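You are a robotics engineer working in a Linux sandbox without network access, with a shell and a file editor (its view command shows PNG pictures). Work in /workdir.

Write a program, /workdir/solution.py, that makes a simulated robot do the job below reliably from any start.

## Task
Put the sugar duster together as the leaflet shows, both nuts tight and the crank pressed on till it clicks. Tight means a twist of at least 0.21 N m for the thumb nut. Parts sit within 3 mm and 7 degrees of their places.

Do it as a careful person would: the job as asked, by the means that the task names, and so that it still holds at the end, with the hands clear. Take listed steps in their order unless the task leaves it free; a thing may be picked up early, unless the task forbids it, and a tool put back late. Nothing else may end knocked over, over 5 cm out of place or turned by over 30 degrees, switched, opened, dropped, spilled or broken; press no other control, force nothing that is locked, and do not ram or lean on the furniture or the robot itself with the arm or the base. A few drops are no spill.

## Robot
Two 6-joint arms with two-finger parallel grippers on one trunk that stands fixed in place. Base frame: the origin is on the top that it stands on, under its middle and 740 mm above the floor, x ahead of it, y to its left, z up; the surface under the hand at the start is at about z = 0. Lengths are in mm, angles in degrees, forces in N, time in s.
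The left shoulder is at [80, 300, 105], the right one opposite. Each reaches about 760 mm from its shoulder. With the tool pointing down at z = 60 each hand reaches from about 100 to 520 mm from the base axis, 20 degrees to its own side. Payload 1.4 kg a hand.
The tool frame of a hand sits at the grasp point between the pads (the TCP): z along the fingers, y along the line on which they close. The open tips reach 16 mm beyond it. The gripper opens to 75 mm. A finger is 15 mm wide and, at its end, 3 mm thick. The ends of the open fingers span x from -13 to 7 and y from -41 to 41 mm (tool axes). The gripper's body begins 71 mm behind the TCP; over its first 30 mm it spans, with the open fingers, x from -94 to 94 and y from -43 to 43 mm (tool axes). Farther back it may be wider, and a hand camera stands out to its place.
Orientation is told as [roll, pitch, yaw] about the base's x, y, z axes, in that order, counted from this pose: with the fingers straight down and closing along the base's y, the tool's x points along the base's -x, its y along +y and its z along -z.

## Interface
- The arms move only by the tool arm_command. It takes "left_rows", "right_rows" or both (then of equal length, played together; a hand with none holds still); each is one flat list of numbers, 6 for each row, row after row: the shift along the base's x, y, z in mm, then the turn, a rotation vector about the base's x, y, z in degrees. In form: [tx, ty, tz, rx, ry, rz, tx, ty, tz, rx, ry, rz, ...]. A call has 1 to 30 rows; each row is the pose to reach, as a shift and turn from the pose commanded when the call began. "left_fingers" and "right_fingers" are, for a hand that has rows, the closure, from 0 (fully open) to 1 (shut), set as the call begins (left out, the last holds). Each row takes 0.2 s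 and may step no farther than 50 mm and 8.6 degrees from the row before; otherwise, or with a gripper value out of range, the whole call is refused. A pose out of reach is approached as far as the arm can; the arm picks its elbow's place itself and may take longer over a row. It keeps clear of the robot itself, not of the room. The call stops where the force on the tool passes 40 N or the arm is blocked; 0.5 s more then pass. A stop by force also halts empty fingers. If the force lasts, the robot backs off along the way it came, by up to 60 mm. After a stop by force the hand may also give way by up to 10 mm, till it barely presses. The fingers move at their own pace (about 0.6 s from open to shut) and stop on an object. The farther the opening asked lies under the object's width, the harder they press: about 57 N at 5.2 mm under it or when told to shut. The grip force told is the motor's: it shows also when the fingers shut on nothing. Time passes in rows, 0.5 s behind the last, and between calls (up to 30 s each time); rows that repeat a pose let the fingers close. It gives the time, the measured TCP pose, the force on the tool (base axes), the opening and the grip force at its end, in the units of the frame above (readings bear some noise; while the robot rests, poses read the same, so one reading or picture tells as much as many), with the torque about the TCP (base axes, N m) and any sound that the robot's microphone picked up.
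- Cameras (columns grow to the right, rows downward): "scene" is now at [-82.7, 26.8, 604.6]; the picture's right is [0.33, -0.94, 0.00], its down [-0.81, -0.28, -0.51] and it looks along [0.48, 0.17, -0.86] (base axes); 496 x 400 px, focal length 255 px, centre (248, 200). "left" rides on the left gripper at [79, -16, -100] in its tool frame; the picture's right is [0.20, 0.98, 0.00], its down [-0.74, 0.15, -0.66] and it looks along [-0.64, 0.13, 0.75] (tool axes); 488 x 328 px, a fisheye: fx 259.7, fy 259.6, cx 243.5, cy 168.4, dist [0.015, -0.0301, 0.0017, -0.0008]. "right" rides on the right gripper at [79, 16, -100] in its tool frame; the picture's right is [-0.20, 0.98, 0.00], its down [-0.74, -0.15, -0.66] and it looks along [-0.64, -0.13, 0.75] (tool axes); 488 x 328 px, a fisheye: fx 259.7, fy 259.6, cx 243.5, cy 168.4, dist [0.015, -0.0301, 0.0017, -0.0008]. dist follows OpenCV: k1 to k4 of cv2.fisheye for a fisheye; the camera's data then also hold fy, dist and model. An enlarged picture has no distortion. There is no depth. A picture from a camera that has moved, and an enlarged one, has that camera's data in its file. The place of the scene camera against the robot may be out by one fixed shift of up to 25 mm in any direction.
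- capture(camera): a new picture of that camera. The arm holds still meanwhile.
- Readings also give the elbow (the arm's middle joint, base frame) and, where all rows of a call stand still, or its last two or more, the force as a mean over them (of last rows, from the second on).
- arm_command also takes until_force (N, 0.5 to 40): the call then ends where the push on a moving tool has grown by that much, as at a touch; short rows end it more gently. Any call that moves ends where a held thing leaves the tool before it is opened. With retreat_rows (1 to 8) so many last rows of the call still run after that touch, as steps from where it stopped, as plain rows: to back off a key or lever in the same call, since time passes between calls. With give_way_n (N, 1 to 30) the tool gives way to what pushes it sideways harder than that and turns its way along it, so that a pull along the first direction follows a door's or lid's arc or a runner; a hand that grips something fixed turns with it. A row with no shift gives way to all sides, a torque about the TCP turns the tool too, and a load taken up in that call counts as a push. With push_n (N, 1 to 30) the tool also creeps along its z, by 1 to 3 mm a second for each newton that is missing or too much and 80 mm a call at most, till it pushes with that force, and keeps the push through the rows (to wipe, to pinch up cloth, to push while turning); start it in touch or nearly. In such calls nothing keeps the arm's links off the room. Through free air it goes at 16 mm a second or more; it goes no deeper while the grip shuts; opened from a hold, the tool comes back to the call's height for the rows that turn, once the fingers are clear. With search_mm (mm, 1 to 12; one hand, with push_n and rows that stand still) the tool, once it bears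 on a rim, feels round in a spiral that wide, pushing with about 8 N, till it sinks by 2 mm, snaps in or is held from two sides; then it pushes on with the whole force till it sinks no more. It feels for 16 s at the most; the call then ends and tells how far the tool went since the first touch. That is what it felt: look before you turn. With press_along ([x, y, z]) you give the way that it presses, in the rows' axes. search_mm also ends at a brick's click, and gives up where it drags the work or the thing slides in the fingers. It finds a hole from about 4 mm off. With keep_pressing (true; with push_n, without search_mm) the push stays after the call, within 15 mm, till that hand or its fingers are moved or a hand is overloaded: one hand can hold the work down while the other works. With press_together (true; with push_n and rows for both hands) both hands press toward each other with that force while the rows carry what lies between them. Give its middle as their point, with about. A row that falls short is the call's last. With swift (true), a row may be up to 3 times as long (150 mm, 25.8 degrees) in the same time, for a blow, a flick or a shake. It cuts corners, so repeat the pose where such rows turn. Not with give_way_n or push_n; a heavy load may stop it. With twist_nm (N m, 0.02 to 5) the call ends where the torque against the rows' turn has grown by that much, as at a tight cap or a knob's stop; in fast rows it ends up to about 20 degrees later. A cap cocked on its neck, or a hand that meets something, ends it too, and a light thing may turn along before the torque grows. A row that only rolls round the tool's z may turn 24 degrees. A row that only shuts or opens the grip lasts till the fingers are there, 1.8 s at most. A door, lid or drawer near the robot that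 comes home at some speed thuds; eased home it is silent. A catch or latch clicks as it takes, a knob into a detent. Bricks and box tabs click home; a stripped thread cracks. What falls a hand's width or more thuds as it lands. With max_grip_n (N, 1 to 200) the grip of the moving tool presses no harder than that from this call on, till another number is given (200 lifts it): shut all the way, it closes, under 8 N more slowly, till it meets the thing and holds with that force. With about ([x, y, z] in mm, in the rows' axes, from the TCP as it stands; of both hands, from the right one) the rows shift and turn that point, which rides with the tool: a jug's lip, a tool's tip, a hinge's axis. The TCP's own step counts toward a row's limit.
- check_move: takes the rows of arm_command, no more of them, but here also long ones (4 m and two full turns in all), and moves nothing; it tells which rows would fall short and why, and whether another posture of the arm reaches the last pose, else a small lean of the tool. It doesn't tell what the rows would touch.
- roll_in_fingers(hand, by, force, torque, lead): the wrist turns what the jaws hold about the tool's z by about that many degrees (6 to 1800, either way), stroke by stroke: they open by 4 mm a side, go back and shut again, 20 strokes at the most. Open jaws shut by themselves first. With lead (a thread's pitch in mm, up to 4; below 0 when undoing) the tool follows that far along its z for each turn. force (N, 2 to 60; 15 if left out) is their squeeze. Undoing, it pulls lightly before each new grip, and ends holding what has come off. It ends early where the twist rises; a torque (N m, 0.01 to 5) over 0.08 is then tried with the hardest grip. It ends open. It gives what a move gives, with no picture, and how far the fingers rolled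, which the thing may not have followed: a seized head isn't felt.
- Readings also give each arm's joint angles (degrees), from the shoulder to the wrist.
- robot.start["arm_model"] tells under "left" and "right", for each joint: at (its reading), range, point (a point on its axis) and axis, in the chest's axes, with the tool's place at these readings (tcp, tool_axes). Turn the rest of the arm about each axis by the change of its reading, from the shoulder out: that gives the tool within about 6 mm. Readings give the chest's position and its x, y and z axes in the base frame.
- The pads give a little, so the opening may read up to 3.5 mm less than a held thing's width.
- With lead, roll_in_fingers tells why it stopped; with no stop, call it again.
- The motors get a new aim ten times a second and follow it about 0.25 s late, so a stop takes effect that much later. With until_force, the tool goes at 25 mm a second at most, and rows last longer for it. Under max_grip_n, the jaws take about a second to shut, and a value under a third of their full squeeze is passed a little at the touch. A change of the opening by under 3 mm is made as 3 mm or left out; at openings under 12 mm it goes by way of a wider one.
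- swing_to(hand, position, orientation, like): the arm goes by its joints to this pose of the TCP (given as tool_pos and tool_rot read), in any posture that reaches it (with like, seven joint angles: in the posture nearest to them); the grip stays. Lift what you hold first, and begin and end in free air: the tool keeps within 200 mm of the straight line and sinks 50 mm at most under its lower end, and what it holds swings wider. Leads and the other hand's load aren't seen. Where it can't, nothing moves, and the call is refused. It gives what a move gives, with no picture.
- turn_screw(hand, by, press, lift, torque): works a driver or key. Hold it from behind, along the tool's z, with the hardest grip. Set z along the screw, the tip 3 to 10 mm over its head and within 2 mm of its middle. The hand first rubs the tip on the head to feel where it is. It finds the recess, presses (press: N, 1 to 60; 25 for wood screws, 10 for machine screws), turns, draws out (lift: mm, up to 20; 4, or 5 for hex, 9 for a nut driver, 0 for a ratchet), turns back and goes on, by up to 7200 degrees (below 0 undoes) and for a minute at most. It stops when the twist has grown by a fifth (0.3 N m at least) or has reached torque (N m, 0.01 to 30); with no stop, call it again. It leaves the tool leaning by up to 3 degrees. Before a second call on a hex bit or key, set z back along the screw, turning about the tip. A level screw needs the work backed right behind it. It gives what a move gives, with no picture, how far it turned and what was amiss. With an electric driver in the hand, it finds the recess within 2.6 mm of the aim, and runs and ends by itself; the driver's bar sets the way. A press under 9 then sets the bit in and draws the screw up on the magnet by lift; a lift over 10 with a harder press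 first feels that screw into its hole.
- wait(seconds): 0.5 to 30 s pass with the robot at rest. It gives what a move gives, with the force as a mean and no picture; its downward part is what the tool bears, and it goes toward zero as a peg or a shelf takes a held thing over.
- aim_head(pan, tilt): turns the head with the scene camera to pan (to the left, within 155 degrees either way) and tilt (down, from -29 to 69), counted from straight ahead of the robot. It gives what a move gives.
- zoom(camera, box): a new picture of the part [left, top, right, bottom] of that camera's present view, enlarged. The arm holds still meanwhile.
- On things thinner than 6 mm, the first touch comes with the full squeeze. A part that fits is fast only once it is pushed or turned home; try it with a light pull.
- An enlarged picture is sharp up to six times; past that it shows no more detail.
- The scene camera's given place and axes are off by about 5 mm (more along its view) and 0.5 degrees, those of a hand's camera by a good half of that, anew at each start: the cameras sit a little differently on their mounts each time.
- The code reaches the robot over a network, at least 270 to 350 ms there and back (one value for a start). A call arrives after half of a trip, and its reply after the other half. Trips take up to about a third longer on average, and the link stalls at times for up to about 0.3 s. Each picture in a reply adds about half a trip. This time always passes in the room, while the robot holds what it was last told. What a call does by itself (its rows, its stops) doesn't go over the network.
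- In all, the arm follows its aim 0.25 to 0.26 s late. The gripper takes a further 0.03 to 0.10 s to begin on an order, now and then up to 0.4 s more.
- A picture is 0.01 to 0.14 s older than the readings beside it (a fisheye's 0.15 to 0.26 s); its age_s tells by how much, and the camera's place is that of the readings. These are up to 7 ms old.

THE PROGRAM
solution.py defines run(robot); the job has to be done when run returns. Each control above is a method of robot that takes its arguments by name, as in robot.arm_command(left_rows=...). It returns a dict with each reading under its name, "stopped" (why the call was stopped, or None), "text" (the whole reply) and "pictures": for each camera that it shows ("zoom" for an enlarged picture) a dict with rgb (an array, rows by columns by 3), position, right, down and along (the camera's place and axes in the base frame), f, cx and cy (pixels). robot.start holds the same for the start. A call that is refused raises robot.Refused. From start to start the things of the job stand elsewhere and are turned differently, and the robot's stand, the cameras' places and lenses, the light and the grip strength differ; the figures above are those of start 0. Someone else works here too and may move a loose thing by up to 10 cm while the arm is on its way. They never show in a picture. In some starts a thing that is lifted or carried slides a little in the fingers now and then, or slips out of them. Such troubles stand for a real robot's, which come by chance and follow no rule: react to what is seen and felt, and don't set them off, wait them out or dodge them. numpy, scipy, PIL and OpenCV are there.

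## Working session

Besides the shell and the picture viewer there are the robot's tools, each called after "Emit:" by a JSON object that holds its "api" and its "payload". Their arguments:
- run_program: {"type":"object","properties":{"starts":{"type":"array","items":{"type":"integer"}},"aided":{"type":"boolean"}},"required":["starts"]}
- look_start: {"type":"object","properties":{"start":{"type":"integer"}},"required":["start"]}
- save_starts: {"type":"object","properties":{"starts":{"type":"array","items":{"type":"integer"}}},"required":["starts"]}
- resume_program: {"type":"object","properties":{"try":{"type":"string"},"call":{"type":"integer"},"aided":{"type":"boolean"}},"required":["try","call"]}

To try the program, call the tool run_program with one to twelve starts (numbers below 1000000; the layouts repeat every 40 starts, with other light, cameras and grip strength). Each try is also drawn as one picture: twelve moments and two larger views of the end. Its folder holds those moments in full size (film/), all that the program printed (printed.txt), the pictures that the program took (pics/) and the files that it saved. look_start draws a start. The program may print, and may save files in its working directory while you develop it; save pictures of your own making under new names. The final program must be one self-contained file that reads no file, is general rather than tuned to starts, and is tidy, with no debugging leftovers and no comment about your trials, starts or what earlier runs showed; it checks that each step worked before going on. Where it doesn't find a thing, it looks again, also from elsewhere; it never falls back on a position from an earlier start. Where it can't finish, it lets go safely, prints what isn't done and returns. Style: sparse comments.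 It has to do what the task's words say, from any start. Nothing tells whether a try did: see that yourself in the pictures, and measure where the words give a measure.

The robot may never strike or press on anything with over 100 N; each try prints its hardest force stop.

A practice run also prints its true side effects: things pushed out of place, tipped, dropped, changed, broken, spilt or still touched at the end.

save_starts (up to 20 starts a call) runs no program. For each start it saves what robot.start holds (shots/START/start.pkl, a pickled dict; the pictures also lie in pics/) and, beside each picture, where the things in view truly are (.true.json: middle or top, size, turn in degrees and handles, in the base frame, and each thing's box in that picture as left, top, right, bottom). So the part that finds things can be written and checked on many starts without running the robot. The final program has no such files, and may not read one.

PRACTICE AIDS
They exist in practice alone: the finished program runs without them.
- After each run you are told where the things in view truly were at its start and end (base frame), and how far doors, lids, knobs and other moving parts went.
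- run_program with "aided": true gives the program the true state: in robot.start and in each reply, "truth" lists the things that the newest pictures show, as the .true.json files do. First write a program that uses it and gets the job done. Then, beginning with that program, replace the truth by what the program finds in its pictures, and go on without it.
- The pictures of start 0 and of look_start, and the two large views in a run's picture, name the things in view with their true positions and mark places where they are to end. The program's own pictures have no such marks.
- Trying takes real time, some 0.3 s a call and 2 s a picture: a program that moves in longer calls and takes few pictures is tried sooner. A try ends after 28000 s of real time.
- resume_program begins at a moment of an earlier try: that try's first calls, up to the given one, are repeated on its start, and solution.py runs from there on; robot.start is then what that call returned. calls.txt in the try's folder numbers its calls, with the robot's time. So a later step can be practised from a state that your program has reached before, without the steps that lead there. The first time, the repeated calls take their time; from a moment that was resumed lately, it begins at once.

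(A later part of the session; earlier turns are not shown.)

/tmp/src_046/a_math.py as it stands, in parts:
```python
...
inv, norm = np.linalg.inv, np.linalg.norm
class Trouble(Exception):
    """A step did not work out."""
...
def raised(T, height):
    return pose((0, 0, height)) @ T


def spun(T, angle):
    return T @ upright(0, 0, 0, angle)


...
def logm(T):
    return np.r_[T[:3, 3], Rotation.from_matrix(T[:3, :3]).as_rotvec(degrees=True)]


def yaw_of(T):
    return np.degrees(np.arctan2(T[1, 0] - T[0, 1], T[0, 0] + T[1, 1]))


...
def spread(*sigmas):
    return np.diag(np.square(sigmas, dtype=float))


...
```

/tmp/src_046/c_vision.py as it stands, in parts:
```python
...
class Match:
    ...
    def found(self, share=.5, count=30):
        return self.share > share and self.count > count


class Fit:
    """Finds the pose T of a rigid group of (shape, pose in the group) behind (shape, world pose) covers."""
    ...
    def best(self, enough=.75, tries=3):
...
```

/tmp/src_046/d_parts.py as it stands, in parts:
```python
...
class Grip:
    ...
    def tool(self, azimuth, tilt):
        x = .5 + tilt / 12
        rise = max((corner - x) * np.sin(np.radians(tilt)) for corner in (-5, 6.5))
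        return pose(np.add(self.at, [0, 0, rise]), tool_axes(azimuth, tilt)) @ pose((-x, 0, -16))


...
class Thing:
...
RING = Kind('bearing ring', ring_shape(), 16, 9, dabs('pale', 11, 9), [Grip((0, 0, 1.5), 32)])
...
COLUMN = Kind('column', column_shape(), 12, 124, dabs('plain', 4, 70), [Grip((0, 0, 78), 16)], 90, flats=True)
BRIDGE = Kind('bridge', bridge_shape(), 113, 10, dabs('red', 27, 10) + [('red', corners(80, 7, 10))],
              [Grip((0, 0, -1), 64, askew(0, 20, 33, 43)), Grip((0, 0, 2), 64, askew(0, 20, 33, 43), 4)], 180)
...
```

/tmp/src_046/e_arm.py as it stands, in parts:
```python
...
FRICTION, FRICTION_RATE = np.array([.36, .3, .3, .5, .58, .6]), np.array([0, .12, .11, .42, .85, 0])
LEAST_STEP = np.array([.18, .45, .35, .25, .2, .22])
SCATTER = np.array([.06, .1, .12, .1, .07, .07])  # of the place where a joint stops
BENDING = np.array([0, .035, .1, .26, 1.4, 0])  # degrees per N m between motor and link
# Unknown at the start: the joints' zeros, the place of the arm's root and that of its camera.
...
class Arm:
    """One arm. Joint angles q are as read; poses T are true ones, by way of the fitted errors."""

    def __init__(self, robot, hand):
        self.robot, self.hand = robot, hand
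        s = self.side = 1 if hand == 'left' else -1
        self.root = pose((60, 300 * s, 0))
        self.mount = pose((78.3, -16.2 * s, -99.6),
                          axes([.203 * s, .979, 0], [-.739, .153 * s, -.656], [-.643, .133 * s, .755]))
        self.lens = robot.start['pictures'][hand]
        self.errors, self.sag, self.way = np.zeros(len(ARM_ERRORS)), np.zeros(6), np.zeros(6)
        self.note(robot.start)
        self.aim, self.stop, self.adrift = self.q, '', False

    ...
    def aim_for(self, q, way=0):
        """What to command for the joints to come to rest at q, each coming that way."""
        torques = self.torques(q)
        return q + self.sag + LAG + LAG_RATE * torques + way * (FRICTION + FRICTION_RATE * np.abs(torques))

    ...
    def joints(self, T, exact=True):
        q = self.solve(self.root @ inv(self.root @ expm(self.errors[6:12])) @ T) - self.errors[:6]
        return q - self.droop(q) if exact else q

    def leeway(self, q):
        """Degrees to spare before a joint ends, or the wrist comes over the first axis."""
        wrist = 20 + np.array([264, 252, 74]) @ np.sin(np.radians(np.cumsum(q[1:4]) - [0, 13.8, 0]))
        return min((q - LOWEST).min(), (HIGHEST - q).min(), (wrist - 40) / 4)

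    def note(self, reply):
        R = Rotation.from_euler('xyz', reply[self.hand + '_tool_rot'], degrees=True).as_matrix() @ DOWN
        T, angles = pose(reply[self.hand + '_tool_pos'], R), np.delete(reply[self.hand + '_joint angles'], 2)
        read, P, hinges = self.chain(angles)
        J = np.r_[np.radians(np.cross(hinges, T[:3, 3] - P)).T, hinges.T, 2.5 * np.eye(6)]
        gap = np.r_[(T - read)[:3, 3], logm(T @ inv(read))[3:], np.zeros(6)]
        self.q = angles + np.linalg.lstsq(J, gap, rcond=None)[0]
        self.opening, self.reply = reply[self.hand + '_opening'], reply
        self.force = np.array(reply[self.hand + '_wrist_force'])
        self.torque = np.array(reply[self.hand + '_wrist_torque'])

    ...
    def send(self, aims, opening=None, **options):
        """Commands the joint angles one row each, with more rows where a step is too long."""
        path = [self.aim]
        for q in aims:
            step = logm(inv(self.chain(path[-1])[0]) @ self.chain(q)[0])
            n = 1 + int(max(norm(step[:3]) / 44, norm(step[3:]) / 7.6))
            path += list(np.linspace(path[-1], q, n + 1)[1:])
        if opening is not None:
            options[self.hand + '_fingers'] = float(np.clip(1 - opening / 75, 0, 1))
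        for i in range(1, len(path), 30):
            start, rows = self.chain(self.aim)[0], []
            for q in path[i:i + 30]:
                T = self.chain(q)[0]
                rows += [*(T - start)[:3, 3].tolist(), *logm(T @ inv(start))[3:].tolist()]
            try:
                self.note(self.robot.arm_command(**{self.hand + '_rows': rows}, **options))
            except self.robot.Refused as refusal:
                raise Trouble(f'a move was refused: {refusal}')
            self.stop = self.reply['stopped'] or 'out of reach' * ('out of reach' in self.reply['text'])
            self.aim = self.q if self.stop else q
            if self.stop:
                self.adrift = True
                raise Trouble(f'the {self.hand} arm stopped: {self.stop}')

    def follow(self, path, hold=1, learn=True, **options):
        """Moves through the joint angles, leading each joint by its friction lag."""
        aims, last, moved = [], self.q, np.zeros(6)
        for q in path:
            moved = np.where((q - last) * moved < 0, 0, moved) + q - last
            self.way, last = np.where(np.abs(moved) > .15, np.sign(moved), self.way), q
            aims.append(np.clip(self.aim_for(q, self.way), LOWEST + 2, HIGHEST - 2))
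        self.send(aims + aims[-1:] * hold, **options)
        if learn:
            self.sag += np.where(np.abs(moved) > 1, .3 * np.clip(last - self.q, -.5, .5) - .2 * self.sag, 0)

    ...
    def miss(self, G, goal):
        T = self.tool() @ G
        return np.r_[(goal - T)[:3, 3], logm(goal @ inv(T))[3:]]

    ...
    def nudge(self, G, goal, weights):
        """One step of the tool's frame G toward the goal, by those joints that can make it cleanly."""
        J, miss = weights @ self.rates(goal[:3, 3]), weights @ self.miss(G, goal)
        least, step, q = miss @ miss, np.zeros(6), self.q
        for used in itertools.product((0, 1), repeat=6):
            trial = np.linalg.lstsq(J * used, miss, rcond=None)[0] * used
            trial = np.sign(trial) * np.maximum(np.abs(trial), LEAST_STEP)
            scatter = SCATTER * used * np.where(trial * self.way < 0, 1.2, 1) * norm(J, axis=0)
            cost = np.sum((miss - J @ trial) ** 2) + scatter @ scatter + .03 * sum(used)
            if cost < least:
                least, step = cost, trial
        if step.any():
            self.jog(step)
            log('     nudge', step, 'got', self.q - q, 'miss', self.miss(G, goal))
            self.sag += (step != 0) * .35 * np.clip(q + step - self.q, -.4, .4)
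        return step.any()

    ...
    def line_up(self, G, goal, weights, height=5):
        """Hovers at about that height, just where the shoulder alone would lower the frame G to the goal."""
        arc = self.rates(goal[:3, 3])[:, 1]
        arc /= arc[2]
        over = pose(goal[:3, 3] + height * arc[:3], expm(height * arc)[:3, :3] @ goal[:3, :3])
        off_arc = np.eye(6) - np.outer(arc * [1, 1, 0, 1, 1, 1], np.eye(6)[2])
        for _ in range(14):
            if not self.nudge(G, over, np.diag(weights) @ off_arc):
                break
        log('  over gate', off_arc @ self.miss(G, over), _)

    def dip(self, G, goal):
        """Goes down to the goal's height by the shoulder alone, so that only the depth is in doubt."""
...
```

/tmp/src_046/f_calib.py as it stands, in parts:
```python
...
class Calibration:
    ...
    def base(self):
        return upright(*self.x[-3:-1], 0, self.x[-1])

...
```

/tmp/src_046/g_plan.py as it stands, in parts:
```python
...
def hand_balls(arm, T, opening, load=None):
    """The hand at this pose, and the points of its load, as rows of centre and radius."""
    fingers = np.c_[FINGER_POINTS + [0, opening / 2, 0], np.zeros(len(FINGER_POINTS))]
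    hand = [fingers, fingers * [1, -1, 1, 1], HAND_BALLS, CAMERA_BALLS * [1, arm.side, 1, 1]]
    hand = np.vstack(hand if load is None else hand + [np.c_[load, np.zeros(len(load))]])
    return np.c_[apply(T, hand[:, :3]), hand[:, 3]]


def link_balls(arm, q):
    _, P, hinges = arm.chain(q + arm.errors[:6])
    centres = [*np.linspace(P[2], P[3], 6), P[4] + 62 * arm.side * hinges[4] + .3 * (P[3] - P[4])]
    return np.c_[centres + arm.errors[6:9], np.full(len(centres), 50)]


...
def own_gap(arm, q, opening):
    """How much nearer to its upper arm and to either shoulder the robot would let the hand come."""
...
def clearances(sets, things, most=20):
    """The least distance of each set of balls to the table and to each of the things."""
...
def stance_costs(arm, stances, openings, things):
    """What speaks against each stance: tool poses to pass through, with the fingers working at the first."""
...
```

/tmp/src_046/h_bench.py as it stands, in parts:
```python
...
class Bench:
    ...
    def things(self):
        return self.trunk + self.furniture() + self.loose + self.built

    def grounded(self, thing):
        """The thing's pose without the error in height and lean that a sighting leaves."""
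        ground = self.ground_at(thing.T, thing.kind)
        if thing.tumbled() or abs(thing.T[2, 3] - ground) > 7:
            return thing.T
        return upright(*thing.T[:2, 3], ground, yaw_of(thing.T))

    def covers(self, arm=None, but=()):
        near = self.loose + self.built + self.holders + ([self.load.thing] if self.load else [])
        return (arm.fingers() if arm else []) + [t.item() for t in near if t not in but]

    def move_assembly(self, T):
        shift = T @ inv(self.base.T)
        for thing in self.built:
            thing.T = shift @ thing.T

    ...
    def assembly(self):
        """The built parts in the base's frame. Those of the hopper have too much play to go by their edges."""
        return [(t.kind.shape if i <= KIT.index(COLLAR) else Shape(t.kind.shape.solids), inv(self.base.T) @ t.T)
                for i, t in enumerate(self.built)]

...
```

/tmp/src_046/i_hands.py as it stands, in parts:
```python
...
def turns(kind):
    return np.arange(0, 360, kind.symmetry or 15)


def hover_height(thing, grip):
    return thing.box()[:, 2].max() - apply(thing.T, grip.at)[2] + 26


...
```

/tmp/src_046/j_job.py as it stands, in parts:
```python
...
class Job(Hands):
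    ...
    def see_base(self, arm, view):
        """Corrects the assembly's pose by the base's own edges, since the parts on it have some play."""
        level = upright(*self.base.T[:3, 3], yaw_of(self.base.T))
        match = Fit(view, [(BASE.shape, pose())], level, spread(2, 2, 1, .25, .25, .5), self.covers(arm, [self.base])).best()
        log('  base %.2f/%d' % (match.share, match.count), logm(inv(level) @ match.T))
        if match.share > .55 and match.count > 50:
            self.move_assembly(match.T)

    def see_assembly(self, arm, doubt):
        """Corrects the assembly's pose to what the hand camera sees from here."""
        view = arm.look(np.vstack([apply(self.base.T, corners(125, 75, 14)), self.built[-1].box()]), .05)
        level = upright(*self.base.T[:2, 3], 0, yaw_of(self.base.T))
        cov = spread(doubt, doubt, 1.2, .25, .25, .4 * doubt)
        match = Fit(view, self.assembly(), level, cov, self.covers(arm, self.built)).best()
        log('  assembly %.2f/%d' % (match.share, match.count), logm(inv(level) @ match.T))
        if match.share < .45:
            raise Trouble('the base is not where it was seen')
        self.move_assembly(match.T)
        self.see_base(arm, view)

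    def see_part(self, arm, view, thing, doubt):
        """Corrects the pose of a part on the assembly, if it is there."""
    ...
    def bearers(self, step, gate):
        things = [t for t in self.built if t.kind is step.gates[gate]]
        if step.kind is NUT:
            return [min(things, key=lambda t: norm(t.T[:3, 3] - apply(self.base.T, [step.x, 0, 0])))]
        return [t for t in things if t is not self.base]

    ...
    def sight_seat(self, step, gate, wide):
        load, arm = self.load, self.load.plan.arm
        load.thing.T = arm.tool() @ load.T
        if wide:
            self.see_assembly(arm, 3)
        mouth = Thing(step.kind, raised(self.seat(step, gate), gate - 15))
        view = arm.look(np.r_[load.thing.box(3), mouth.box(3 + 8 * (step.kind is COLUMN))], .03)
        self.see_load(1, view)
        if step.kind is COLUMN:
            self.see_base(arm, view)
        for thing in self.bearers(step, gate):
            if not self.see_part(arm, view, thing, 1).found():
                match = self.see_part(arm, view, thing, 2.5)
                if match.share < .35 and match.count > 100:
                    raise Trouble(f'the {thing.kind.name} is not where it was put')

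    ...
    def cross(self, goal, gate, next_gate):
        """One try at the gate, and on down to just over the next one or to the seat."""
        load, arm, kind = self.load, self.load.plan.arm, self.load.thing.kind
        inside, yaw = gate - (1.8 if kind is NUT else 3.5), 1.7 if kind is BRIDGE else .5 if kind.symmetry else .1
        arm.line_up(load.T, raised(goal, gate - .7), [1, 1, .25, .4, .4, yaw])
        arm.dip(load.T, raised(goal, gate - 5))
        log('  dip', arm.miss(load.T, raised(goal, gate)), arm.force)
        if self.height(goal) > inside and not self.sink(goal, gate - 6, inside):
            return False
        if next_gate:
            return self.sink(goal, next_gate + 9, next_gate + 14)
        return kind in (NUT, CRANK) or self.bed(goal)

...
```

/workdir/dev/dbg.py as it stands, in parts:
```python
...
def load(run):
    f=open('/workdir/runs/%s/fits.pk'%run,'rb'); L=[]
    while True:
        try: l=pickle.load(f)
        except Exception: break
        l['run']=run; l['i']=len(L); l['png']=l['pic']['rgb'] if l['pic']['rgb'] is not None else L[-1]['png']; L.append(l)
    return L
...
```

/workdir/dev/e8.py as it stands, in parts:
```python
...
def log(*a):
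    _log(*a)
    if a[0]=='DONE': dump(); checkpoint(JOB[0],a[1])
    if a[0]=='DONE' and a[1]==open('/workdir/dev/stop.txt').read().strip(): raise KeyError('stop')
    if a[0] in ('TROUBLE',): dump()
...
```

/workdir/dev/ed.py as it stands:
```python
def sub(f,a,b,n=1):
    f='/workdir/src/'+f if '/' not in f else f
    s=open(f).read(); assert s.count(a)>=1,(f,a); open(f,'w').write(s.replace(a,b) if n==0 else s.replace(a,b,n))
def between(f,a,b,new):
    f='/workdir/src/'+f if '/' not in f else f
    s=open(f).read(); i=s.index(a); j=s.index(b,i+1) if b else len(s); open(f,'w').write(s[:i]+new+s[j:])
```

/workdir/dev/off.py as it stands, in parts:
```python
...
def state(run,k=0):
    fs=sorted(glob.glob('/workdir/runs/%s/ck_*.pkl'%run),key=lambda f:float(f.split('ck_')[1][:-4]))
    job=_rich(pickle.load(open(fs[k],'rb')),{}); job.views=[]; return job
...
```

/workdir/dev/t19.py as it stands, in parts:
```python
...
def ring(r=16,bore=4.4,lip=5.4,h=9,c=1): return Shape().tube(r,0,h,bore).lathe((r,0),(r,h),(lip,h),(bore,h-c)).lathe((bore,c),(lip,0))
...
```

```bash
cd /workdir; cat src/d_parts.py; cat dev/e8.py dev/drv.py; cat /tmp/t10.py
```

```text
# ---------------------------------------------------------------- the kit

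@dataclass
class Grip:
    """The fingers close on this width round a point of the part, their lowest corner at its height."""
    at: tuple
    width: float
    azimuths: tuple = (0,)
    price: float = 0

    def tool(self, azimuth, tilt):
        x = .5 + tilt / 12
        rise = max((corner - x) * np.sin(np.radians(tilt)) for corner in (-5, 6.5))
        return pose(np.add(self.at, [0, 0, rise]), tool_axes(azimuth, tilt)) @ pose((-x, 0, -16))


@dataclass(eq=False)
class Kind:
    """A sort of part. Its frame is under the middle of its foot; a symmetry of 0 means round."""
    name: str
    shape: Shape
    radius: float
    height: float
    paint: list
    grips: list = field(default_factory=list)
    symmetry: float = 0
    squeeze: float = 200
    flats: bool = False  # the jaws set it square
    squash: float = 0  # the share of its width that it gives in the grip
    swivel: float = 0  # how far it may have turned unseen

    def yaw_doubt(self, doubt):
        return max(doubt, self.swivel) if self.symmetry else .01


@dataclass(eq=False)
class Thing:
    kind: Kind
    T: np.ndarray

    def item(self):
        return self.kind.shape, self.T

    def middle(self):
        return apply(self.T, [0, 0, self.kind.height / 2])

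    def tumbled(self):
        return lean_of(self.T) > 6

    def distance(self, P):
        return self.kind.shape.distance(apply(inv(self.T), P))

    def box(self, border=0):
        r = self.kind.radius + border
        t = np.radians(np.arange(0, 360, 45))
        return apply(self.T, [(r * np.cos(a), r * np.sin(a), z) for a in t for z in (0, self.kind.height)])


SPAN = 98


def base_shape():
    shape = Shape().solid(block(124.7, 74.65, 0, 13.4)).loop(corners(124.7, 74.65, 13.4))
    shape.tube(4, 14, 38).lathe((4, 14), (4, 37), (3, 38))
    for x in (-SPAN, SPAN):
        shape.box(13.85, 13.85, 14, 44, (x, 0), bore=8.3)
    return shape


def ring_shape():
    return Shape().tube(16, 0, 9, 5.45).lathe((16, 0), (16, 9), (5.45, 9), (4.45, 8))


def pan_shape():
    return (Shape().tube(61, 0, 4).tube(62.4, 6, 14, 62).tube(65.7, 19, 20, 64.4).tube(10, 0, 22)
            .lathe((61, 0), (66, 20), (64.4, 20), (60.5, 4), (10, 4), (10, 22), (8, 24)))


def grid_shape():
    shape = Shape().tube(16, 0, 26, 11.5).lathe((16, 0), (16, 26), (11.5, 26)).tube(57, 7.7, 7.75, 55)
    for r in np.linspace(23.5, 56, 5):
        shape.wire(r, 7.75, .6)
    return shape


def column_shape():
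    return Shape().box(8, 8, 2, 105).loop(corners(8, 8, 2)).tube(2.9, 105, 123).lathe((2.9, 105), (2.9, 123), (2, 124))


def bridge_shape(r=31.9, bore=22.2, half=13, length=112, hole=3.9):
    shape = Shape().tube(r, 0, 10, bore).lathe((r, 0), (r, 10), (bore, 10), (bore, 0))
    for s in (-1, 1):
        shape.solid(block((length - 26) / 2, half, 0, 10, (s * (length + 26) / 2, 0))).lathe((hole, 10), at=(s * SPAN, 0))
        for z in (0, 10):
            edge = np.array([(s * x, y, z) for x, y in ((30, -half), (length, -half), (length, half), (30, half))])
            shape.lines += zip(edge, edge[1:])
    return shape


def nut_shape():
    return Shape().tube(7.7, 0, 4).tube(14.2, 4, 14, 3.35).lathe((7.7, 0), (7.7, 4), (14.2, 4), (14.2, 14), (3.35, 14))


def collar_shape(cup=24.4, floor=19):
    return (Shape().tube(21, 2, 16, 17).tube(28, 16, floor, 17).tube(28, floor, 30, cup)
            .lathe((19.1, 0), (21, 2), (21, 16), (28, 16), (28, 30), (cup, 30), (cup, floor), (17, floor)))


def tube_shape():
    return Shape().tube(24, 1, 52, 21).lathe((24, 1), (24, 52), (21, 52), (21, 0))


def cup_shape(bore=17.7, body=20.5, under=46, low=1):
    return (Shape().tube(body, low, under, bore).tube(27, under, 55, bore)
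            .lathe((body, low), (body, under), (27, under), (27, 55), (bore, 55)))


def paddle_shape(r=17, fin=14.2, half=1.3, shaft=4, shoulder=78, tip=3):
    shape = Shape().tube(shaft, 0, shoulder).tube(tip, shoulder, 89)
    shape.lathe((shaft, fin), (shaft, shoulder), (tip, shoulder), (tip, 87.8), (1.8, 89))
    for yaw in range(0, 360, 60):
        shape.box((r - 4) / 2, half, 0, fin, ((r + 4) / 2, 0), yaw)
    return shape


def lid_shape():
    return (Shape().tube(17.3, 1, 6, 7.4).tube(27, 6, 16, 7.4)
            .lathe((17.3, 1), (17.3, 6), (27, 6), (27, 16), (7.4, 16)))


def bush_shape():
    return Shape().tube(7, .8, 10, 4.3).tube(12, 10, 20, 4.3).lathe((7, .8), (7, 10), (12, 10), (12, 20), (4.3, 20))


def crank_shape(knob=(45.8, 0)):
    return (Shape().tube(11, 0, 15.2).tube(9, 15, 17.1).lathe((11, 0), (11, 15.2), (9.1, 17.1))
            .box(21.6, 5.75, 0, 7.5, (30.6, 0)).loop(corners(21.6, 5.75, 0, (30.6, 0)))
            .tube(5.9, 7.5, 30, at=knob).tube(7.5, 22, 26, at=knob).lathe((6, 7.5), (8, 25.5), (6, 30), at=knob, smooth=True))


def tray_shape(hx, hy):
    return Shape().solid(block(hx, hy, 0, 12), block(hx - 7, hy - 7, -9, 99)).loop(corners(hx, hy, 12.1))


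def room_shape():
    """The leaflet and the walls, as they stand behind and beside the hopper tray."""
    leaflet = Hull([(x, y, z) for y in (-262, 166) for x, z in ((168, 0), (215, 300), (360, 0), (360, 300))])
    return Shape().solid(leaflet).solid(block(200, 1500, 0, 900, (555, 0))).solid(block(1500, 200, 0, 900, (0, -525)))


def dabs(colour, r, z, at=(0, 0)):
    t = np.radians(np.arange(20, 360, 45))
    return [(colour, np.c_[at[0] + r * np.cos(t), at[1] + r * np.sin(t), z + 0 * t])]


def askew(*angles, ends=(0,)):
    return tuple({end + side * a for end in ends for a in angles for side in (-1, 1)})


BASE = Kind('base', base_shape(), 146, 44, [('pale', corners(110, 60, 14)), ('pale', corners(50, 45, 14))], symmetry=180)
RING = Kind('bearing ring', ring_shape(), 16, 9, dabs('pale', 11, 9), [Grip((0, 0, 1.5), 32)])
PAN = Kind('catch pan', pan_shape(), 66, 24, dabs('plain', 35, 4), [Grip((0, 0, 7), 20)])
GRID = Kind('wire grid', grid_shape(), 57, 26, dabs('red', 13.5, 26), [Grip((0, 0, 11), 32)])
COLUMN = Kind('column', column_shape(), 12, 124, dabs('plain', 4, 70), [Grip((0, 0, 78), 16)], 90, flats=True)
BRIDGE = Kind('bridge', bridge_shape(), 113, 10, dabs('red', 27, 10) + [('red', corners(80, 7, 10))],
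              [Grip((0, 0, -1), 64, askew(0, 20, 33, 43)), Grip((0, 0, 2), 64, askew(0, 20, 33, 43), 4)], 180)
NUT = Kind('thumb nut', nut_shape(), 14, 14, dabs('yellow', 9, 14), [Grip((0, 0, 2.5), 28)])
COLLAR = Kind('spout collar', collar_shape(), 28, 30, dabs('dark', 25, 28), [Grip((0, 0, 19.5), 56)])
TUBE = Kind('hopper tube', tube_shape(), 24, 52, dabs('plain', 22.5, 52), [Grip((0, 0, 28), 48)])
CUP = Kind('sieve cup', cup_shape(), 27, 55, dabs('yellow', 22, 55), [Grip((0, 0, 47), 54)], squeeze=20, squash=.02)
PADDLE = Kind('paddle', paddle_shape(), 17, 89, dabs('plain', 2, 40), [Grip((0, 0, 60), 8, (0, -15, 15, 30))], 60)
LID = Kind('lid', lid_shape(), 27, 16, dabs('red', 18, 16), [Grip((0, 0, 9), 54)])
BUSH = Kind('bush', bush_shape(), 12, 20, dabs('yellow', 8.5, 20), [Grip((0, 0, 13), 24)])
CRANK = Kind('crank', crank_shape(), 53, 30, dabs('dark', 6, 17) + dabs('red', 3, 24, (46, 0)),
             [Grip((0, 0, 3), 22, askew(0, 14, ends=(0, 180))), Grip((0, 0, 9), 22, askew(28, 40, ends=(0, 180)), 2),
              Grip((0, 0, 9.5), 22, askew(55, 75, ends=(0, 180)), 9)], 360, swivel=9)

HOLDER = Kind('holder', Shape().box(14.5, 14.5, 0, 20, bore=9).loop(corners(14.5, 14.5, 0)), 21, 20, [], symmetry=90)
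HOPPER_TRAY = Kind('hopper tray', tray_shape(160, 135).solid(block(17, 4, 0, 12, (118, 70))).solid(
    block(17, 4, 0, 12, (118, -70))), 210, 13, [], symmetry=180)
PAN_TRAY = Kind('pan tray', tray_shape(160, 145), 216, 13, [], symmetry=180)
TRAY_SIZES = {HOPPER_TRAY: (160, 135), PAN_TRAY: (160, 145)}
ROOM = Kind('room', room_shape(), 2000, 900, [])
POST = Kind('post', Shape().tube(54, 0, 70).tube(44, 0, 700), 50, 700, [])
SHOULDER = Kind('shoulder', Shape().tube(52, 0, 150).solid(block(38, 102, 0, 21)), 110, 150, [])


_log=log; SEEN={}
def log(*a):
    _log(*a)
    if a[0]=='DONE': dump(); checkpoint(JOB[0],a[1])
    if a[0]=='DONE' and a[1]==open('/workdir/dev/stop.txt').read().strip(): raise KeyError('stop')
    if a[0] in ('TROUBLE',): dump()
JOB=[None]; TAG[0]=''; _fit=Job.fit
def _f(self,step): TAG[0]=step.kind.name; _fit(self,step)
Job.fit=_f
class Spy:
    def __init__(s,r): s.r=r
    def __getattr__(s,n): return getattr(s.r,n)
    def zoom(s,**k):
        if time.time()-T0>4700: raise KeyError('too long')
        out=s.r.zoom(**k); job=JOB[0]
        for t in out.get('truth',[]):
            c=np.array(t['centre'] if 'centre' in t else [0,0,0]); old=SEEN.setdefault(t['name'],[])
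            held=job.load and NAMES.get(t['name']) is job.load.thing.kind
            if not held and all(norm(c-o)>3 for o in old):
                if old: _log('   TRUTH',t['name'],c,t.get('yaw'),{k:v for k,v in t.items() if k in('tilt','lean','up','lies')})
                old.append(c)
        return out
def run(robot):
    robot=Spy(robot); job=JOB[0]=restore(robot)
    try:
        if not job:
            job=JOB[0]=Job(robot); job.survey(); compare(job); checkpoint(job,'survey')
        TAG[0]='end'; job.done=len(job.built)-1; job.clicked=getattr(job,'clicked',False); job.assemble(); print('all done'); job.leave()
    except Trouble as e: print(TAG[0],repr(e)); log(traceback.format_exc()); job.leave()
    except Exception as e: print(TAG[0],repr(e)); log(traceback.format_exc())
    dump(); print('cpu %.0f'%time.process_time(),'mem',__import__('resource').getrusage(0).ru_maxrss//1024)
import pickle,time,traceback
np.set_printoptions(precision=2,suppress=True,linewidth=170)
LF=open('log.txt','w')
def log(*a): print(*a,file=LF,flush=True)
LOG=[]; T0=time.time(); FF=open('fits.pk','wb'); LASTV=[None]; NOW=[0]
_best=Fit.best
def _b(self,*a,**k):
    m=_best(self,*a,**k)
    if TAG[0]:
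        f=self; v=f.view; kinds={id(k.shape):n for n,k in globals().items() if isinstance(k,Kind)}; kinds.update({id(s):'F%d'%k for k,s in FINGERS.items()})
        new=LOG[-1:]!=[id(v.rgb)] or LASTV[0] is not v; LOG[:]=[id(v.rgb)]; LASTV[0]=v
        pickle.dump(dict(tag=TAG[0],t=NOW[0],pic=dict(rgb=cv2.imencode('.png',v.rgb)[1] if new else None,f=v.f,cx=v.centre[0]+.5,cy=v.centre[1]+.5),cam=v.T,group=[(kinds.get(id(s)),S) for s,S in f.group],covers=[(kinds.get(id(s)),S) for s,S in f.covers],prior=f.prior,cov=f.cov,T=m.T,share=m.share,count=m.count),FF); FF.flush()
    return m
Fit.best=_b; TAG=['']
NAMES={'bearing ring':RING,'catch pan':PAN,'wire grid':GRID,'square column':COLUMN,'hopper bridge':BRIDGE,'thumb nut':NUT,'spout collar':COLLAR,'hopper tube':TUBE,'sieve cup':CUP,'stirring paddle':PADDLE,'hopper lid':LID,'shaft bush':BUSH,'crank handle':CRANK,'duster base':BASE}
def true_thing(t):
    k=NAMES[t['name']]; T=upright(*t['centre'][:2],t['foot_top_z'][0],t['yaw'])
    return Thing(k,T@pose((-21,0,0)) if k is CRANK else T)
SENDS=[]; _send=Arm.send
def _s(self,aims,*a,**k):
    q0=self.q; a0=self.aim
    try: _send(self,aims,*a,**k)
    finally:
        odd=[l for l in self.reply['text'].split('\n') if not l.startswith(('left_','right_','time_s','chest','head pan','stops so far')) and 'joints allow' not in l]
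        if odd: log('   TEXT',' | '.join(odd)[:200])
        NOW[0]=self.reply['time_s']
        SENDS.append(dict(hand=self.hand,q0=q0,a0=a0,aims=np.array(aims),q=self.q,sag=self.sag.copy(),tag=TAG[0],F=self.force,M=self.torque,t=self.reply['time_s'],opening=self.opening))
Arm.send=_s
def compare(job):
    out=[]
    for t in job.robot.start.get('truth',[]):
        if t['name'] in NAMES:
            k=true_thing(t); c=[x for x in job.loose+job.built if x.kind is k.kind]
            if c: out.append('%s %s'%(k.kind.name,min([(x.T-k.T)[:3,3] for x in c],key=norm).round()))
    log('vs truth','; '.join(out))
def dump():
    pickle.dump(SENDS,open('sends.pkl','wb'))
def dump_views(job): pickle.dump([(dict(rgb=v.rgb,f=v.f,cx=v.centre[0]+.5,cy=v.centre[1]+.5),v.T) for v in job.views],open('views.pkl','wb'))
import os,io,glob
KINDS={n:k for n,k in list(globals().items()) if isinstance(k,Kind)}
ROBOT=[None]
def _plain(o,memo):
    if id(o) in memo: return ('ref',memo[id(o)])
    if isinstance(o,Kind): return ('K',[n for n,k in KINDS.items() if k is o][0])
    if o is ROBOT[0]: return ('R',)
    if isinstance(o,View): return ('v',None)
    if isinstance(o,(Arm,Thing,Load,Calibration,Grip,Plan,Bench)):
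        memo[id(o)]=len(memo); i=memo[id(o)]
        return ('o',type(o).__name__,i,{k:_plain(v,memo) for k,v in o.__dict__.items() if k not in('views',)})
    if isinstance(o,(list,tuple)): return ('l',type(o).__name__,[_plain(v,memo) for v in o])
    if isinstance(o,dict) and 'pictures' not in o and 'rgb' not in o: return ('d',[(_plain(k,memo),_plain(v,memo)) for k,v in o.items()])
    if isinstance(o,dict): return ('v',{k:v for k,v in o.items() if k not in('pictures','rgb','truth')})
    return ('v',o)
def _rich(p,memo):
    t=p[0]
    if t=='ref': return memo[p[1]]
    if t=='K': return KINDS[p[1]]
    if t=='R': return ROBOT[0]
    if t=='v': return p[1]
    if t=='l': return (list if p[1]=='list' else tuple)(_rich(v,memo) for v in p[2])
    if t=='d': return {_rich(k,memo):_rich(v,memo) for k,v in p[1]}
    o=memo[p[2]]=object.__new__(globals()[p[1]])
    for k,v in p[3].items(): setattr(o,k,_rich(v,memo))
    return o
def now(job): return max(a.reply['time_s'] for a in job.arms)
def checkpoint(job,tag):
    ROBOT[0]=job.robot; r=job.robot.wait(seconds=.5)
    for a in job.arms: a.note(r)
    pickle.dump(_plain(job,{}),open('ck_%.1f.pkl'%r['time_s'],'wb')); log('CHECKPOINT',tag,r['time_s'])
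def restore(robot):
    ROBOT[0]=robot; t=robot.start['time_s']
    if t<1: return None
    src=open('/workdir/dev/resume.txt').read().strip()
    f=min(glob.glob('/workdir/runs/%s/ck_*.pkl'%src),key=lambda f:abs(float(f.split('ck_')[1][:-4])-t))
    log('RESTORED',f,t); job=_rich(pickle.load(open(f,'rb')),{}); job.views=[]
    for a in job.arms: a.note(robot.start); a.adrift=getattr(a,'adrift',True); a.sag=np.zeros(6)
    return job
exec(open('/workdir/dev/off.py').read())
job=state('046_start28',1); ring=[t for t in job.loose if t.kind is RING][0]; arm=job.arms[0]; sh=job.trunk[1]
for tilt in (-50,-45,-38,-31,-24,-16):
    G=RING.grips[0].tool(0,tilt); rows=[]
    for a in range(-90,91,15):
        T=spun(upright(*ring.T[:3,3]),a)@G; qs=[arm.joints(raised(T,h)) for h in (0,17,34)]
        B=np.vstack([balls(arm,q,41) for q in qs]); d=sh.distance(B[:,:3])-B[:,3]; i=d.argmin()
        rows.append((round(min(arm.leeway(q) for q in qs),1),round(min(own_gap(arm,q,41) for q in qs),1),round(d[i],1),round((B[:,2]-B[:,3]).min(),1),a,(B[i]-[*sh.T[:3,3],0]).round(),qs[0].round()))
    for r in sorted(rows,key=lambda r:-min(r[0]-3,r[1]-7,r[2]-.8))[:2]: print(tilt,'leeway/own/shoulder/table',*r)
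```

```bash
cd /workdir; cat > /tmp/e1.py <<'EOF'
exec(open('/workdir/dev/ed.py').read())
sub('e_arm.py',"BENDING = np.array(","PLAY = np.array([.21, .08, 0, 0, .12, .07])  # of the gears\nBENDING = np.array(")
sub('e_arm.py',"""        self.note(robot.start)
        self.aim, self.stop, self.adrift = self.q, '', False""","""        self.q = np.delete(robot.start[hand + '_joint angles'], 2)
        self.note(robot.start)
        self.aim, self.stop, self.adrift = self.motors, '', False""")
sub('e_arm.py','Joint angles q are as read; poses T are true ones','Joint angles q are as read, less the gears\' play; poses T are true ones')
sub('e_arm.py',"way * (FRICTION + FRICTION_RATE * np.abs(torques))","way * (PLAY / 2 + FRICTION + FRICTION_RATE * np.abs(torques))")
sub('e_arm.py',"""        self.q = angles + np.linalg.lstsq(J, gap, rcond=None)[0]
""","""        self.motors = angles + np.linalg.lstsq(J, gap, rcond=None)[0]
        self.q = np.clip(self.q, self.motors - PLAY / 2, self.motors + PLAY / 2)
""")
sub('e_arm.py',"self.aim = self.q if self.stop else q","self.aim = self.motors if self.stop else q")
sub('e_arm.py',"n = 1 + int(max(norm(step[:3]) / 44, norm(step[3:]) / 7.6))","n = 1 + int(max(norm(step[:3]) / 44, norm(step[3:]) / 7.6, np.abs(q - path[-1]).max() / 12))")
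sub('e_arm.py',"""        self.send(aims + aims[-1:] * hold, **options)
""","""        self.send(aims + aims[-1:] * hold, **options)
        self.q = np.where(np.abs(moved) > .5, self.motors - np.sign(moved) * PLAY / 2, self.q)
""")
sub('e_arm.py',"""            trial = np.sign(trial) * np.maximum(np.abs(trial), LEAST_STEP)
""","""            trial = np.sign(trial) * np.maximum(np.abs(trial) * min(1, 5 / np.abs(trial).max(initial=1)), LEAST_STEP)
""")
sub('e_arm.py',"            if cost < least:\n                least, step = cost, trial","            if cost < least and self.leeway(q + trial) > min(1, self.leeway(q)):\n                least, step = cost, trial")
sub('e_arm.py',"""        log('  over gate', off_arc @ self.miss(G, over), _)
""","""        log('  over gate', off_arc @ self.miss(G, over), _)
        return off_arc @ self.miss(G, over)
""")
sub('j_job.py',"""        arm.line_up(load.T, raised(goal, gate - .7), [1, 1, .25, .4, .4, yaw])
""","""        miss = arm.line_up(load.T, raised(goal, gate - .7), [1, 1, .25, .4, .4, yaw])
        if norm(miss[:2]) > 4 or norm(miss[3:] * [1, 1, yaw]) > 4:
            raise Trouble(f'the arm cannot line the {kind.name} up')
""")
sub('j_job.py',"""        if step.kind is COLUMN:
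            self.see_base(arm, view)
        for thing in self.bearers(step, gate):
            if not self.see_part(arm, view, thing, 1).found():""","""        if step.kind is COLUMN:
            self.see_base(arm, view)
        together = step.kind is BRIDGE and self.fit_assembly(arm, view, self.base.T, spread(1.5, 1.5, 1.2, .3, .3, .5))
        for thing in self.bearers(step, gate):
            if not self.see_part(arm, view, thing, .4 if together else 1).found():""")
sub('j_job.py',"""    def see_assembly(self, arm, doubt):""","""    def fit_assembly(self, arm, view, T, cov):
        match = Fit(view, self.assembly(), T, cov, self.covers(arm, self.built)).best()
        log('  assembly %.2f/%d' % (match.share, match.count), logm(inv(T) @ match.T))
        if match.share > .45:
            self.move_assembly(match.T)
        return match.share > .45

    def see_assembly(self, arm, doubt):""")
between('j_job.py',"        cov = spread(doubt, doubt, 1.2, .25, .25, .4 * doubt)\n","        self.see_base(arm, view)","""        if not self.fit_assembly(arm, view, level, spread(doubt, doubt, 1.2, .25, .25, .4 * doubt)):
            raise Trouble('the base is not where it was seen')
""")
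EOF
python3 /tmp/e1.py && ./build.sh dev/drv.py dev/e8.py; grep -h "over gate" runs/046_start*/log.txt | sed 's/[][]//g' | awk '{d=sqrt($3*$3+$4*$4); a=sqrt($6*$6+$7*$7); if (d>1.5||a>2||$8>2||$8<-2) print}' | head -30; grep -n "TROUBLE" runs/046_start{21,24,30,31}/log.txt
```

```text
  over gate -0.22  0.07 -0.84 -0.39  0.39 -2.78 6
  over gate  0.08  0.37  0.15 -0.62 -0.8   2.15 3
  over gate  0.29 -0.44 -0.53  0.06 -0.04 -2.85 5
  over gate -0.63  0.33 -0.01 -0.19  0.49  2.52 4
  over gate  33.42  59.62  32.48 -18.75  10.26  -1.46 13
  over gate  0.    0.1  -0.68 -0.25 -0.46 -2.31 3
  over gate  0.29 -0.06 -0.56 -0.03  0.2  -3.06 2
  over gate -0.36  0.24 -0.52 -0.35  0.15  2.62 6
  over gate  0.16 -0.12  0.31  0.1   0.09 -3.22 6
  over gate -0.01  0.08  0.06  0.86 -0.12 -3.65 3
  over gate -0.16 -0.16 -0.47  0.2  -0.13 -2.74 6
  over gate -0.14  0.31 -0.63 -0.4  -0.35 -3.34 4
  over gate -0.3  -0.1  -1.46 -0.1  -0.09  3.03 7
  over gate -0.4  -0.09  0.7   0.45  0.17  2.78 9
  over gate  0.21  0.18  2.    0.74 -0.37 -4.72 2
  over gate -0.29  0.29 -0.86 -0.22 -0.79  5.15 13
  over gate -0.38  0.08 -0.21  0.49 -0.58 -2.21 5
  over gate -0.09 -0.02 -0.17 -0.28  0.31 -3.61 3
  over gate  0.36 -0.07  0.03  0.22 -0.16 -2.93 7
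  over gate  0.16 -0.15 -0.59  0.02  0.18 -3.05 2
  over gate  0.05 -0.06 -0.56  0.64 -0.1  -2.23 4
  over gate -0.21  0.3  -0.04 -0.66  0.03  4.17 6
  over gate  0.29  0.01 -0.25  0.77  0.19 -2.05 2
  over gate  0.06 -0.06 -0.67  0.1   0.28 -3.09 2
  over gate -0.53  0.16 -0.03 -0.59 -0.33 -2.18 6
  over gate  0.16  0.08  0.11 -0.2   0.35 -3.07 4
  over gate -0.1  -0.19 -0.08  0.61 -0.6  -3.04 5
  over gate  0.23 -0.04 -0.98  0.65 -0.08 -2.38 3
  over gate  1.37  2.63  4.97 -0.39 -1.02 -0.64 13
runs/046_start21/log.txt:483:TROUBLE the base is not where it was seen 1441.5
runs/046_start21/log.txt:503:TROUBLE the base is not where it was seen 1494.1
runs/046_start21/log.txt:544:TROUBLE the base is not where it was seen 1586.5
runs/046_start21/log.txt:639:TROUBLE the base is not where it was seen 1747.8
runs/046_start24/log.txt:615:TROUBLE there is no clear way for the arm 1537.5
runs/046_start30/log.txt:230:TROUBLE the thumb nut is not where it was seen 511.1
runs/046_start30/log.txt:457:TROUBLE the hopper tube is not where it was put 1376.7
runs/046_start31/log.txt:479:TROUBLE there is no clear way for the arm 1431.1
```

```bash
cd /workdir; cat > /tmp/t11.py <<'EOF'
exec(open('/workdir/dev/off.py').read())
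job=state('046_start28',1); ring=[t for t in job.loose if t.kind is RING][0]; arm=job.arms[0]
print(ring.T[:3,3], job.trunk[1].T[:3,3], job.base.T[:3,3], job.grounded(ring)[:3,3])
others=[t for t in job.things() if t is not ring]
grip=RING.grips[0]; stand=job.grounded(ring); up=hover_height(Thing(RING,stand),grip); print(up)
for tilt in (-45,-38,-31):
  G=grip.tool(0,tilt)
  for op in (50,41):
    stances=[[raised(spun(stand,a)@G,h) for h in (0,up/2,up)] for a in turns(RING)]
    c=stance_costs(arm,stances,(32,op),others); print(tilt,op,c.min(),turns(RING)[c.argmin()])
  for a in (0,15,30):
    st=[raised(spun(stand,a)@G,h) for h in (0,up/2,up)]
    g=clearances([np.vstack([hand_balls(arm,T,41) for T in st]+[link_balls(arm,arm.joints(st[0]))])],others)[0]
    print(a,[(n,round(x,1)) for n,x in zip(['table']+[t.kind.name for t in others],g) if x<15],[round(arm.leeway(arm.joints(T,False)),1) for T in st],[round(own_gap(arm,arm.joints(T,False),41),1) for T in st])
EOF
python3 /tmp/t11.py; grep -v "nudge" runs/046_start28/log.txt | tail -40
```

```text
[129.6  283.25   0.  ] [ 60.83 301.18  -1.11] [325.25  68.77   0.  ] [129.6  283.25   0.  ]
33.5
-45 50 inf 0
-45 41 inf 0
0 [('table', np.float64(-8.4)), ('shoulder', np.float64(10.0)), ('pan tray', np.float64(-20.1))] [np.float64(18.7), np.float64(14.6), np.float64(10.6)] [np.float64(8.5), np.float64(7.0), np.float64(6.6)]
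15 [('table', np.float64(-8.4)), ('shoulder', np.float64(4.2)), ('pan tray', np.float64(-3.1)), ('thumb nut', np.float64(6.5))] [np.float64(19.4), np.float64(15.3), np.float64(11.2)] [np.float64(13.9), np.float64(12.8), np.float64(12.6)]
30 [('table', np.float64(-8.4)), ('shoulder', np.float64(-0.8)), ('pan tray', np.float64(-10.5)), ('catch pan', np.float64(9.6))] [np.float64(20.5), np.float64(16.3), np.float64(12.1)] [np.float64(18.6), np.float64(17.7), np.float64(10.8)]
-38 50 inf 0
-38 41 inf 0
0 [('table', np.float64(1.5)), ('shoulder', np.float64(9.7)), ('pan tray', np.float64(-5.6))] [np.float64(21.2), np.float64(16.9), np.float64(12.6)] [np.float64(2.2), np.float64(2.0), np.float64(2.8)]
15 [('table', np.float64(1.5)), ('shoulder', np.float64(3.9)), ('pan tray', np.float64(-2.0))] [np.float64(21.8), np.float64(17.4), np.float64(13.0)] [np.float64(9.4), np.float64(9.5), np.float64(10.4)]
30 [('table', np.float64(1.5)), ('shoulder', np.float64(-1.1)), ('pan tray', np.float64(-5.6))] [np.float64(22.7), np.float64(18.2), np.float64(13.7)] [np.float64(16.0), np.float64(16.4), np.float64(10.7)]
-31 50 inf 0
-31 41 inf 0
0 [('table', np.float64(1.5)), ('shoulder', np.float64(-5.0)), ('pan tray', np.float64(5.6))] [np.float64(23.5), np.float64(18.9), np.float64(14.5)] [np.float64(-4.2), np.float64(-3.1), np.float64(-1.2)]
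15 [('table', np.float64(1.5)), ('shoulder', np.float64(0.0)), ('pan tray', np.float64(5.6))] [np.float64(23.9), np.float64(19.3), np.float64(14.7)] [np.float64(5.2), np.float64(6.3), np.float64(8.2)]
30 [('table', np.float64(1.5)), ('shoulder', np.float64(-1.2)), ('pan tray', np.float64(4.3))] [np.float64(24.5), np.float64(19.8), np.float64(15.1)] [np.float64(14.2), np.float64(11.5), np.float64(8.2)]
  tray 0.82/207 [-3.35 -4.48 -0.13 -0.    0.    2.39]
vs truth 
CHECKPOINT survey 151.5
  socket -98 covered 0.000 0.94/286
  socket 98 covered 0.000 0.94/286
DONE uncover
CHECKPOINT uncover 162.9
TROUBLE no hand can take the bearing ring to its place 162.9
follow base 0.93/286 [ 1.12 -0.35  0.05 -0.03  0.    0.58]
TROUBLE no hand can take the bearing ring to its place 162.9
follow base 0.93/286 [ 1.12 -0.36  0.04 -0.03  0.    0.58]
TROUBLE no hand can take the bearing ring to its place 162.9
follow base 0.93/286 [ 1.12 -0.35  0.05 -0.03  0.    0.58]
TROUBLE no hand can take the bearing ring to its place 162.9
follow base 0.93/286 [ 1.12 -0.36  0.03 -0.03  0.    0.58]
TROUBLE no hand can take the bearing ring to its place 162.9
follow base 0.93/286 [ 1.11 -0.35  0.05 -0.03  0.    0.58]
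TROUBLE no hand can take the bearing ring to its place 162.9
Traceback (most recent call last):
  File "solution.py", line 2279, in run
    TAG[0]='end'; job.done=len(job.built)-1; job.clicked=getattr(job,'clicked',False); job.assemble(); print('all done'); job.leave()
                                                                                       ~~~~~~~~~~~~^^
  File "solution.py", line 2149, in assemble
    self.fit(STEPS[self.done])
    ~~~~~~~~^^^^^^^^^^^^^^^^^^
  File "solution.py", line 2259, in _f
    def _f(self,step): TAG[0]=step.kind.name; _fit(self,step)
                                              ~~~~^^^^^^^^^^^
  File "solution.py", line 2082, in fit
    self.attempt(self.place, step)
    ~~~~~~~~~~~~^^^^^^^^^^^^^^^^^^
  File "solution.py", line 2133, in attempt
    return action(*arguments)
  File "solution.py", line 2067, in place
    self.fetch(thing, self.target(step))
    ~~~~~~~~~~^^^^^^^^^^^^^^^^^^^^^^^^^^
  File "solution.py", line 1673, in fetch
    raise Trouble(f'no hand can take the {thing.kind.name} to its place')
<run_path>.Trouble: no hand can take the bearing ring to its place
```

```bash
cd /workdir; cat > /tmp/t12.py <<'EOF'
exec(open('/workdir/dev/off.py').read())
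job=state('046_start28',1); ring=[t for t in job.loose if t.kind is RING][0]
others=[t for t in job.things() if t is not ring]
for t in job.things(): print(t.kind.name,t.T[:3,3].round(),round(yaw_of(t.T)))
grip=RING.grips[0]; stand=job.grounded(ring); up=hover_height(Thing(RING,stand),grip); print(up)
for arm in job.arms:
 for tilt in (-36,-34.5,-33,22,31,39,43,48,52,56):
  G=grip.tool(0,tilt); rows=[]
  for a in range(0,360,5):
    st=[raised(spun(stand,a)@G,h) for h in (0,up/2,up)]
    lee=min(arm.leeway(arm.joints(T,False)) for T in st)
    if lee<3: continue
    own=min(own_gap(arm,arm.joints(T,False),41) for T in st)
    g=clearances([np.vstack([hand_balls(arm,T,41) for T in st]+[link_balls(arm,arm.joints(st[0]))])],others)[0]
    rows.append((min(own-7,g.min()-.8),a,round(lee),round(own),[(n,round(float(x),1)) for n,x in zip(['table']+[t.kind.name for t in others],g) if x<6]))
  if rows: print(arm.hand,tilt,max(rows))
EOF
python3 /tmp/t12.py
```

```text
post [ 4. -1. -1.] 0
shoulder [ 61. 301.  -1.] 0
shoulder [  67. -302.   -1.] 0
hopper tray [ 361. -209.    0.] 1
pan tray [361. 394.   0.] 0
holder [485. 293.   4.] 0
holder [487. 350.   4.] 0
room [ 360. -210.    0.] 0
thumb nut [317. 325.   4.] 0
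thumb nut [423. 342.   4.] 0
spout collar [ 249. -124.    4.] 0
lid [ 343. -249.    4.] 0
sieve cup [ 194. -376.    0.] 0
bridge [ 478. -209.   12.] 90
catch pan [281. 467.   4.] 0
hopper tube [  93. -132.    0.] 0
bearing ring [130. 283.   0.] 0
bush [ 353. -323.    4.] 0
crank [ 402. -187.    4.] -90
wire grid [441. 457.   4.] 0
column [485. 293.   4.] 0
column [487. 350.   4.] 0
paddle [ 328. -123.    4.] 28
base [325.  69.   0.] 89
33.5
left -36 (np.float64(-1.1047281595767828), 20, 14, 11, [('table', 1.5), ('shoulder', 2.0), ('pan tray', -0.3)])
left -34.5 (np.float64(0.6790211791409415), 20, 14, 10, [('table', 1.5), ('shoulder', 2.0), ('pan tray', 1.5)])
left -33 (np.float64(0.7), 20, 14, 9, [('table', 1.5), ('shoulder', 2.0), ('pan tray', 3.3)])
left 22 (np.float64(-42.651808499674985), 65, 6, -36, [('table', 1.5), ('shoulder', -30.9)])
left 31 (np.float64(-55.307907230846126), 40, 3, -48, [('table', 1.5), ('shoulder', -44.2)])
right -36 (np.float64(-8.805449777517541), 320, 3, -2, [('table', 1.5), ('shoulder', 5.4), ('pan tray', -1.5)])
right -34.5 (np.float64(-8.892552383877884), 320, 3, -2, [('table', 1.5), ('shoulder', 5.4), ('pan tray', 1.5)])
right -33 (np.float64(-8.978176241370736), 320, 3, -2, [('table', 1.5), ('shoulder', 2.7), ('pan tray', 3.3)])
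right 31 (np.float64(-36.560228091329584), 95, 9, -30, [('table', 1.5), ('shoulder', -34.6)])
right 39 (np.float64(-36.119831308843374), 105, 34, -29, [('table', 1.5), ('shoulder', -30.1)])
right 43 (np.float64(-32.99525017597641), 135, 6, -26, [('table', 1.5), ('shoulder', -9.4)])
right 48 (np.float64(-22.196239185090036), 140, 7, -15, [('table', 1.5), ('shoulder', 3.8), ('base', -2.9)])
right 52 (np.float64(-15.567730784066441), 140, 18, -9, [('table', -7.2), ('base', -3.7)])
right 56 (np.float64(-18.30937408428247), 145, 9, -2, [('table', -17.5), ('base', -13.0)])
```

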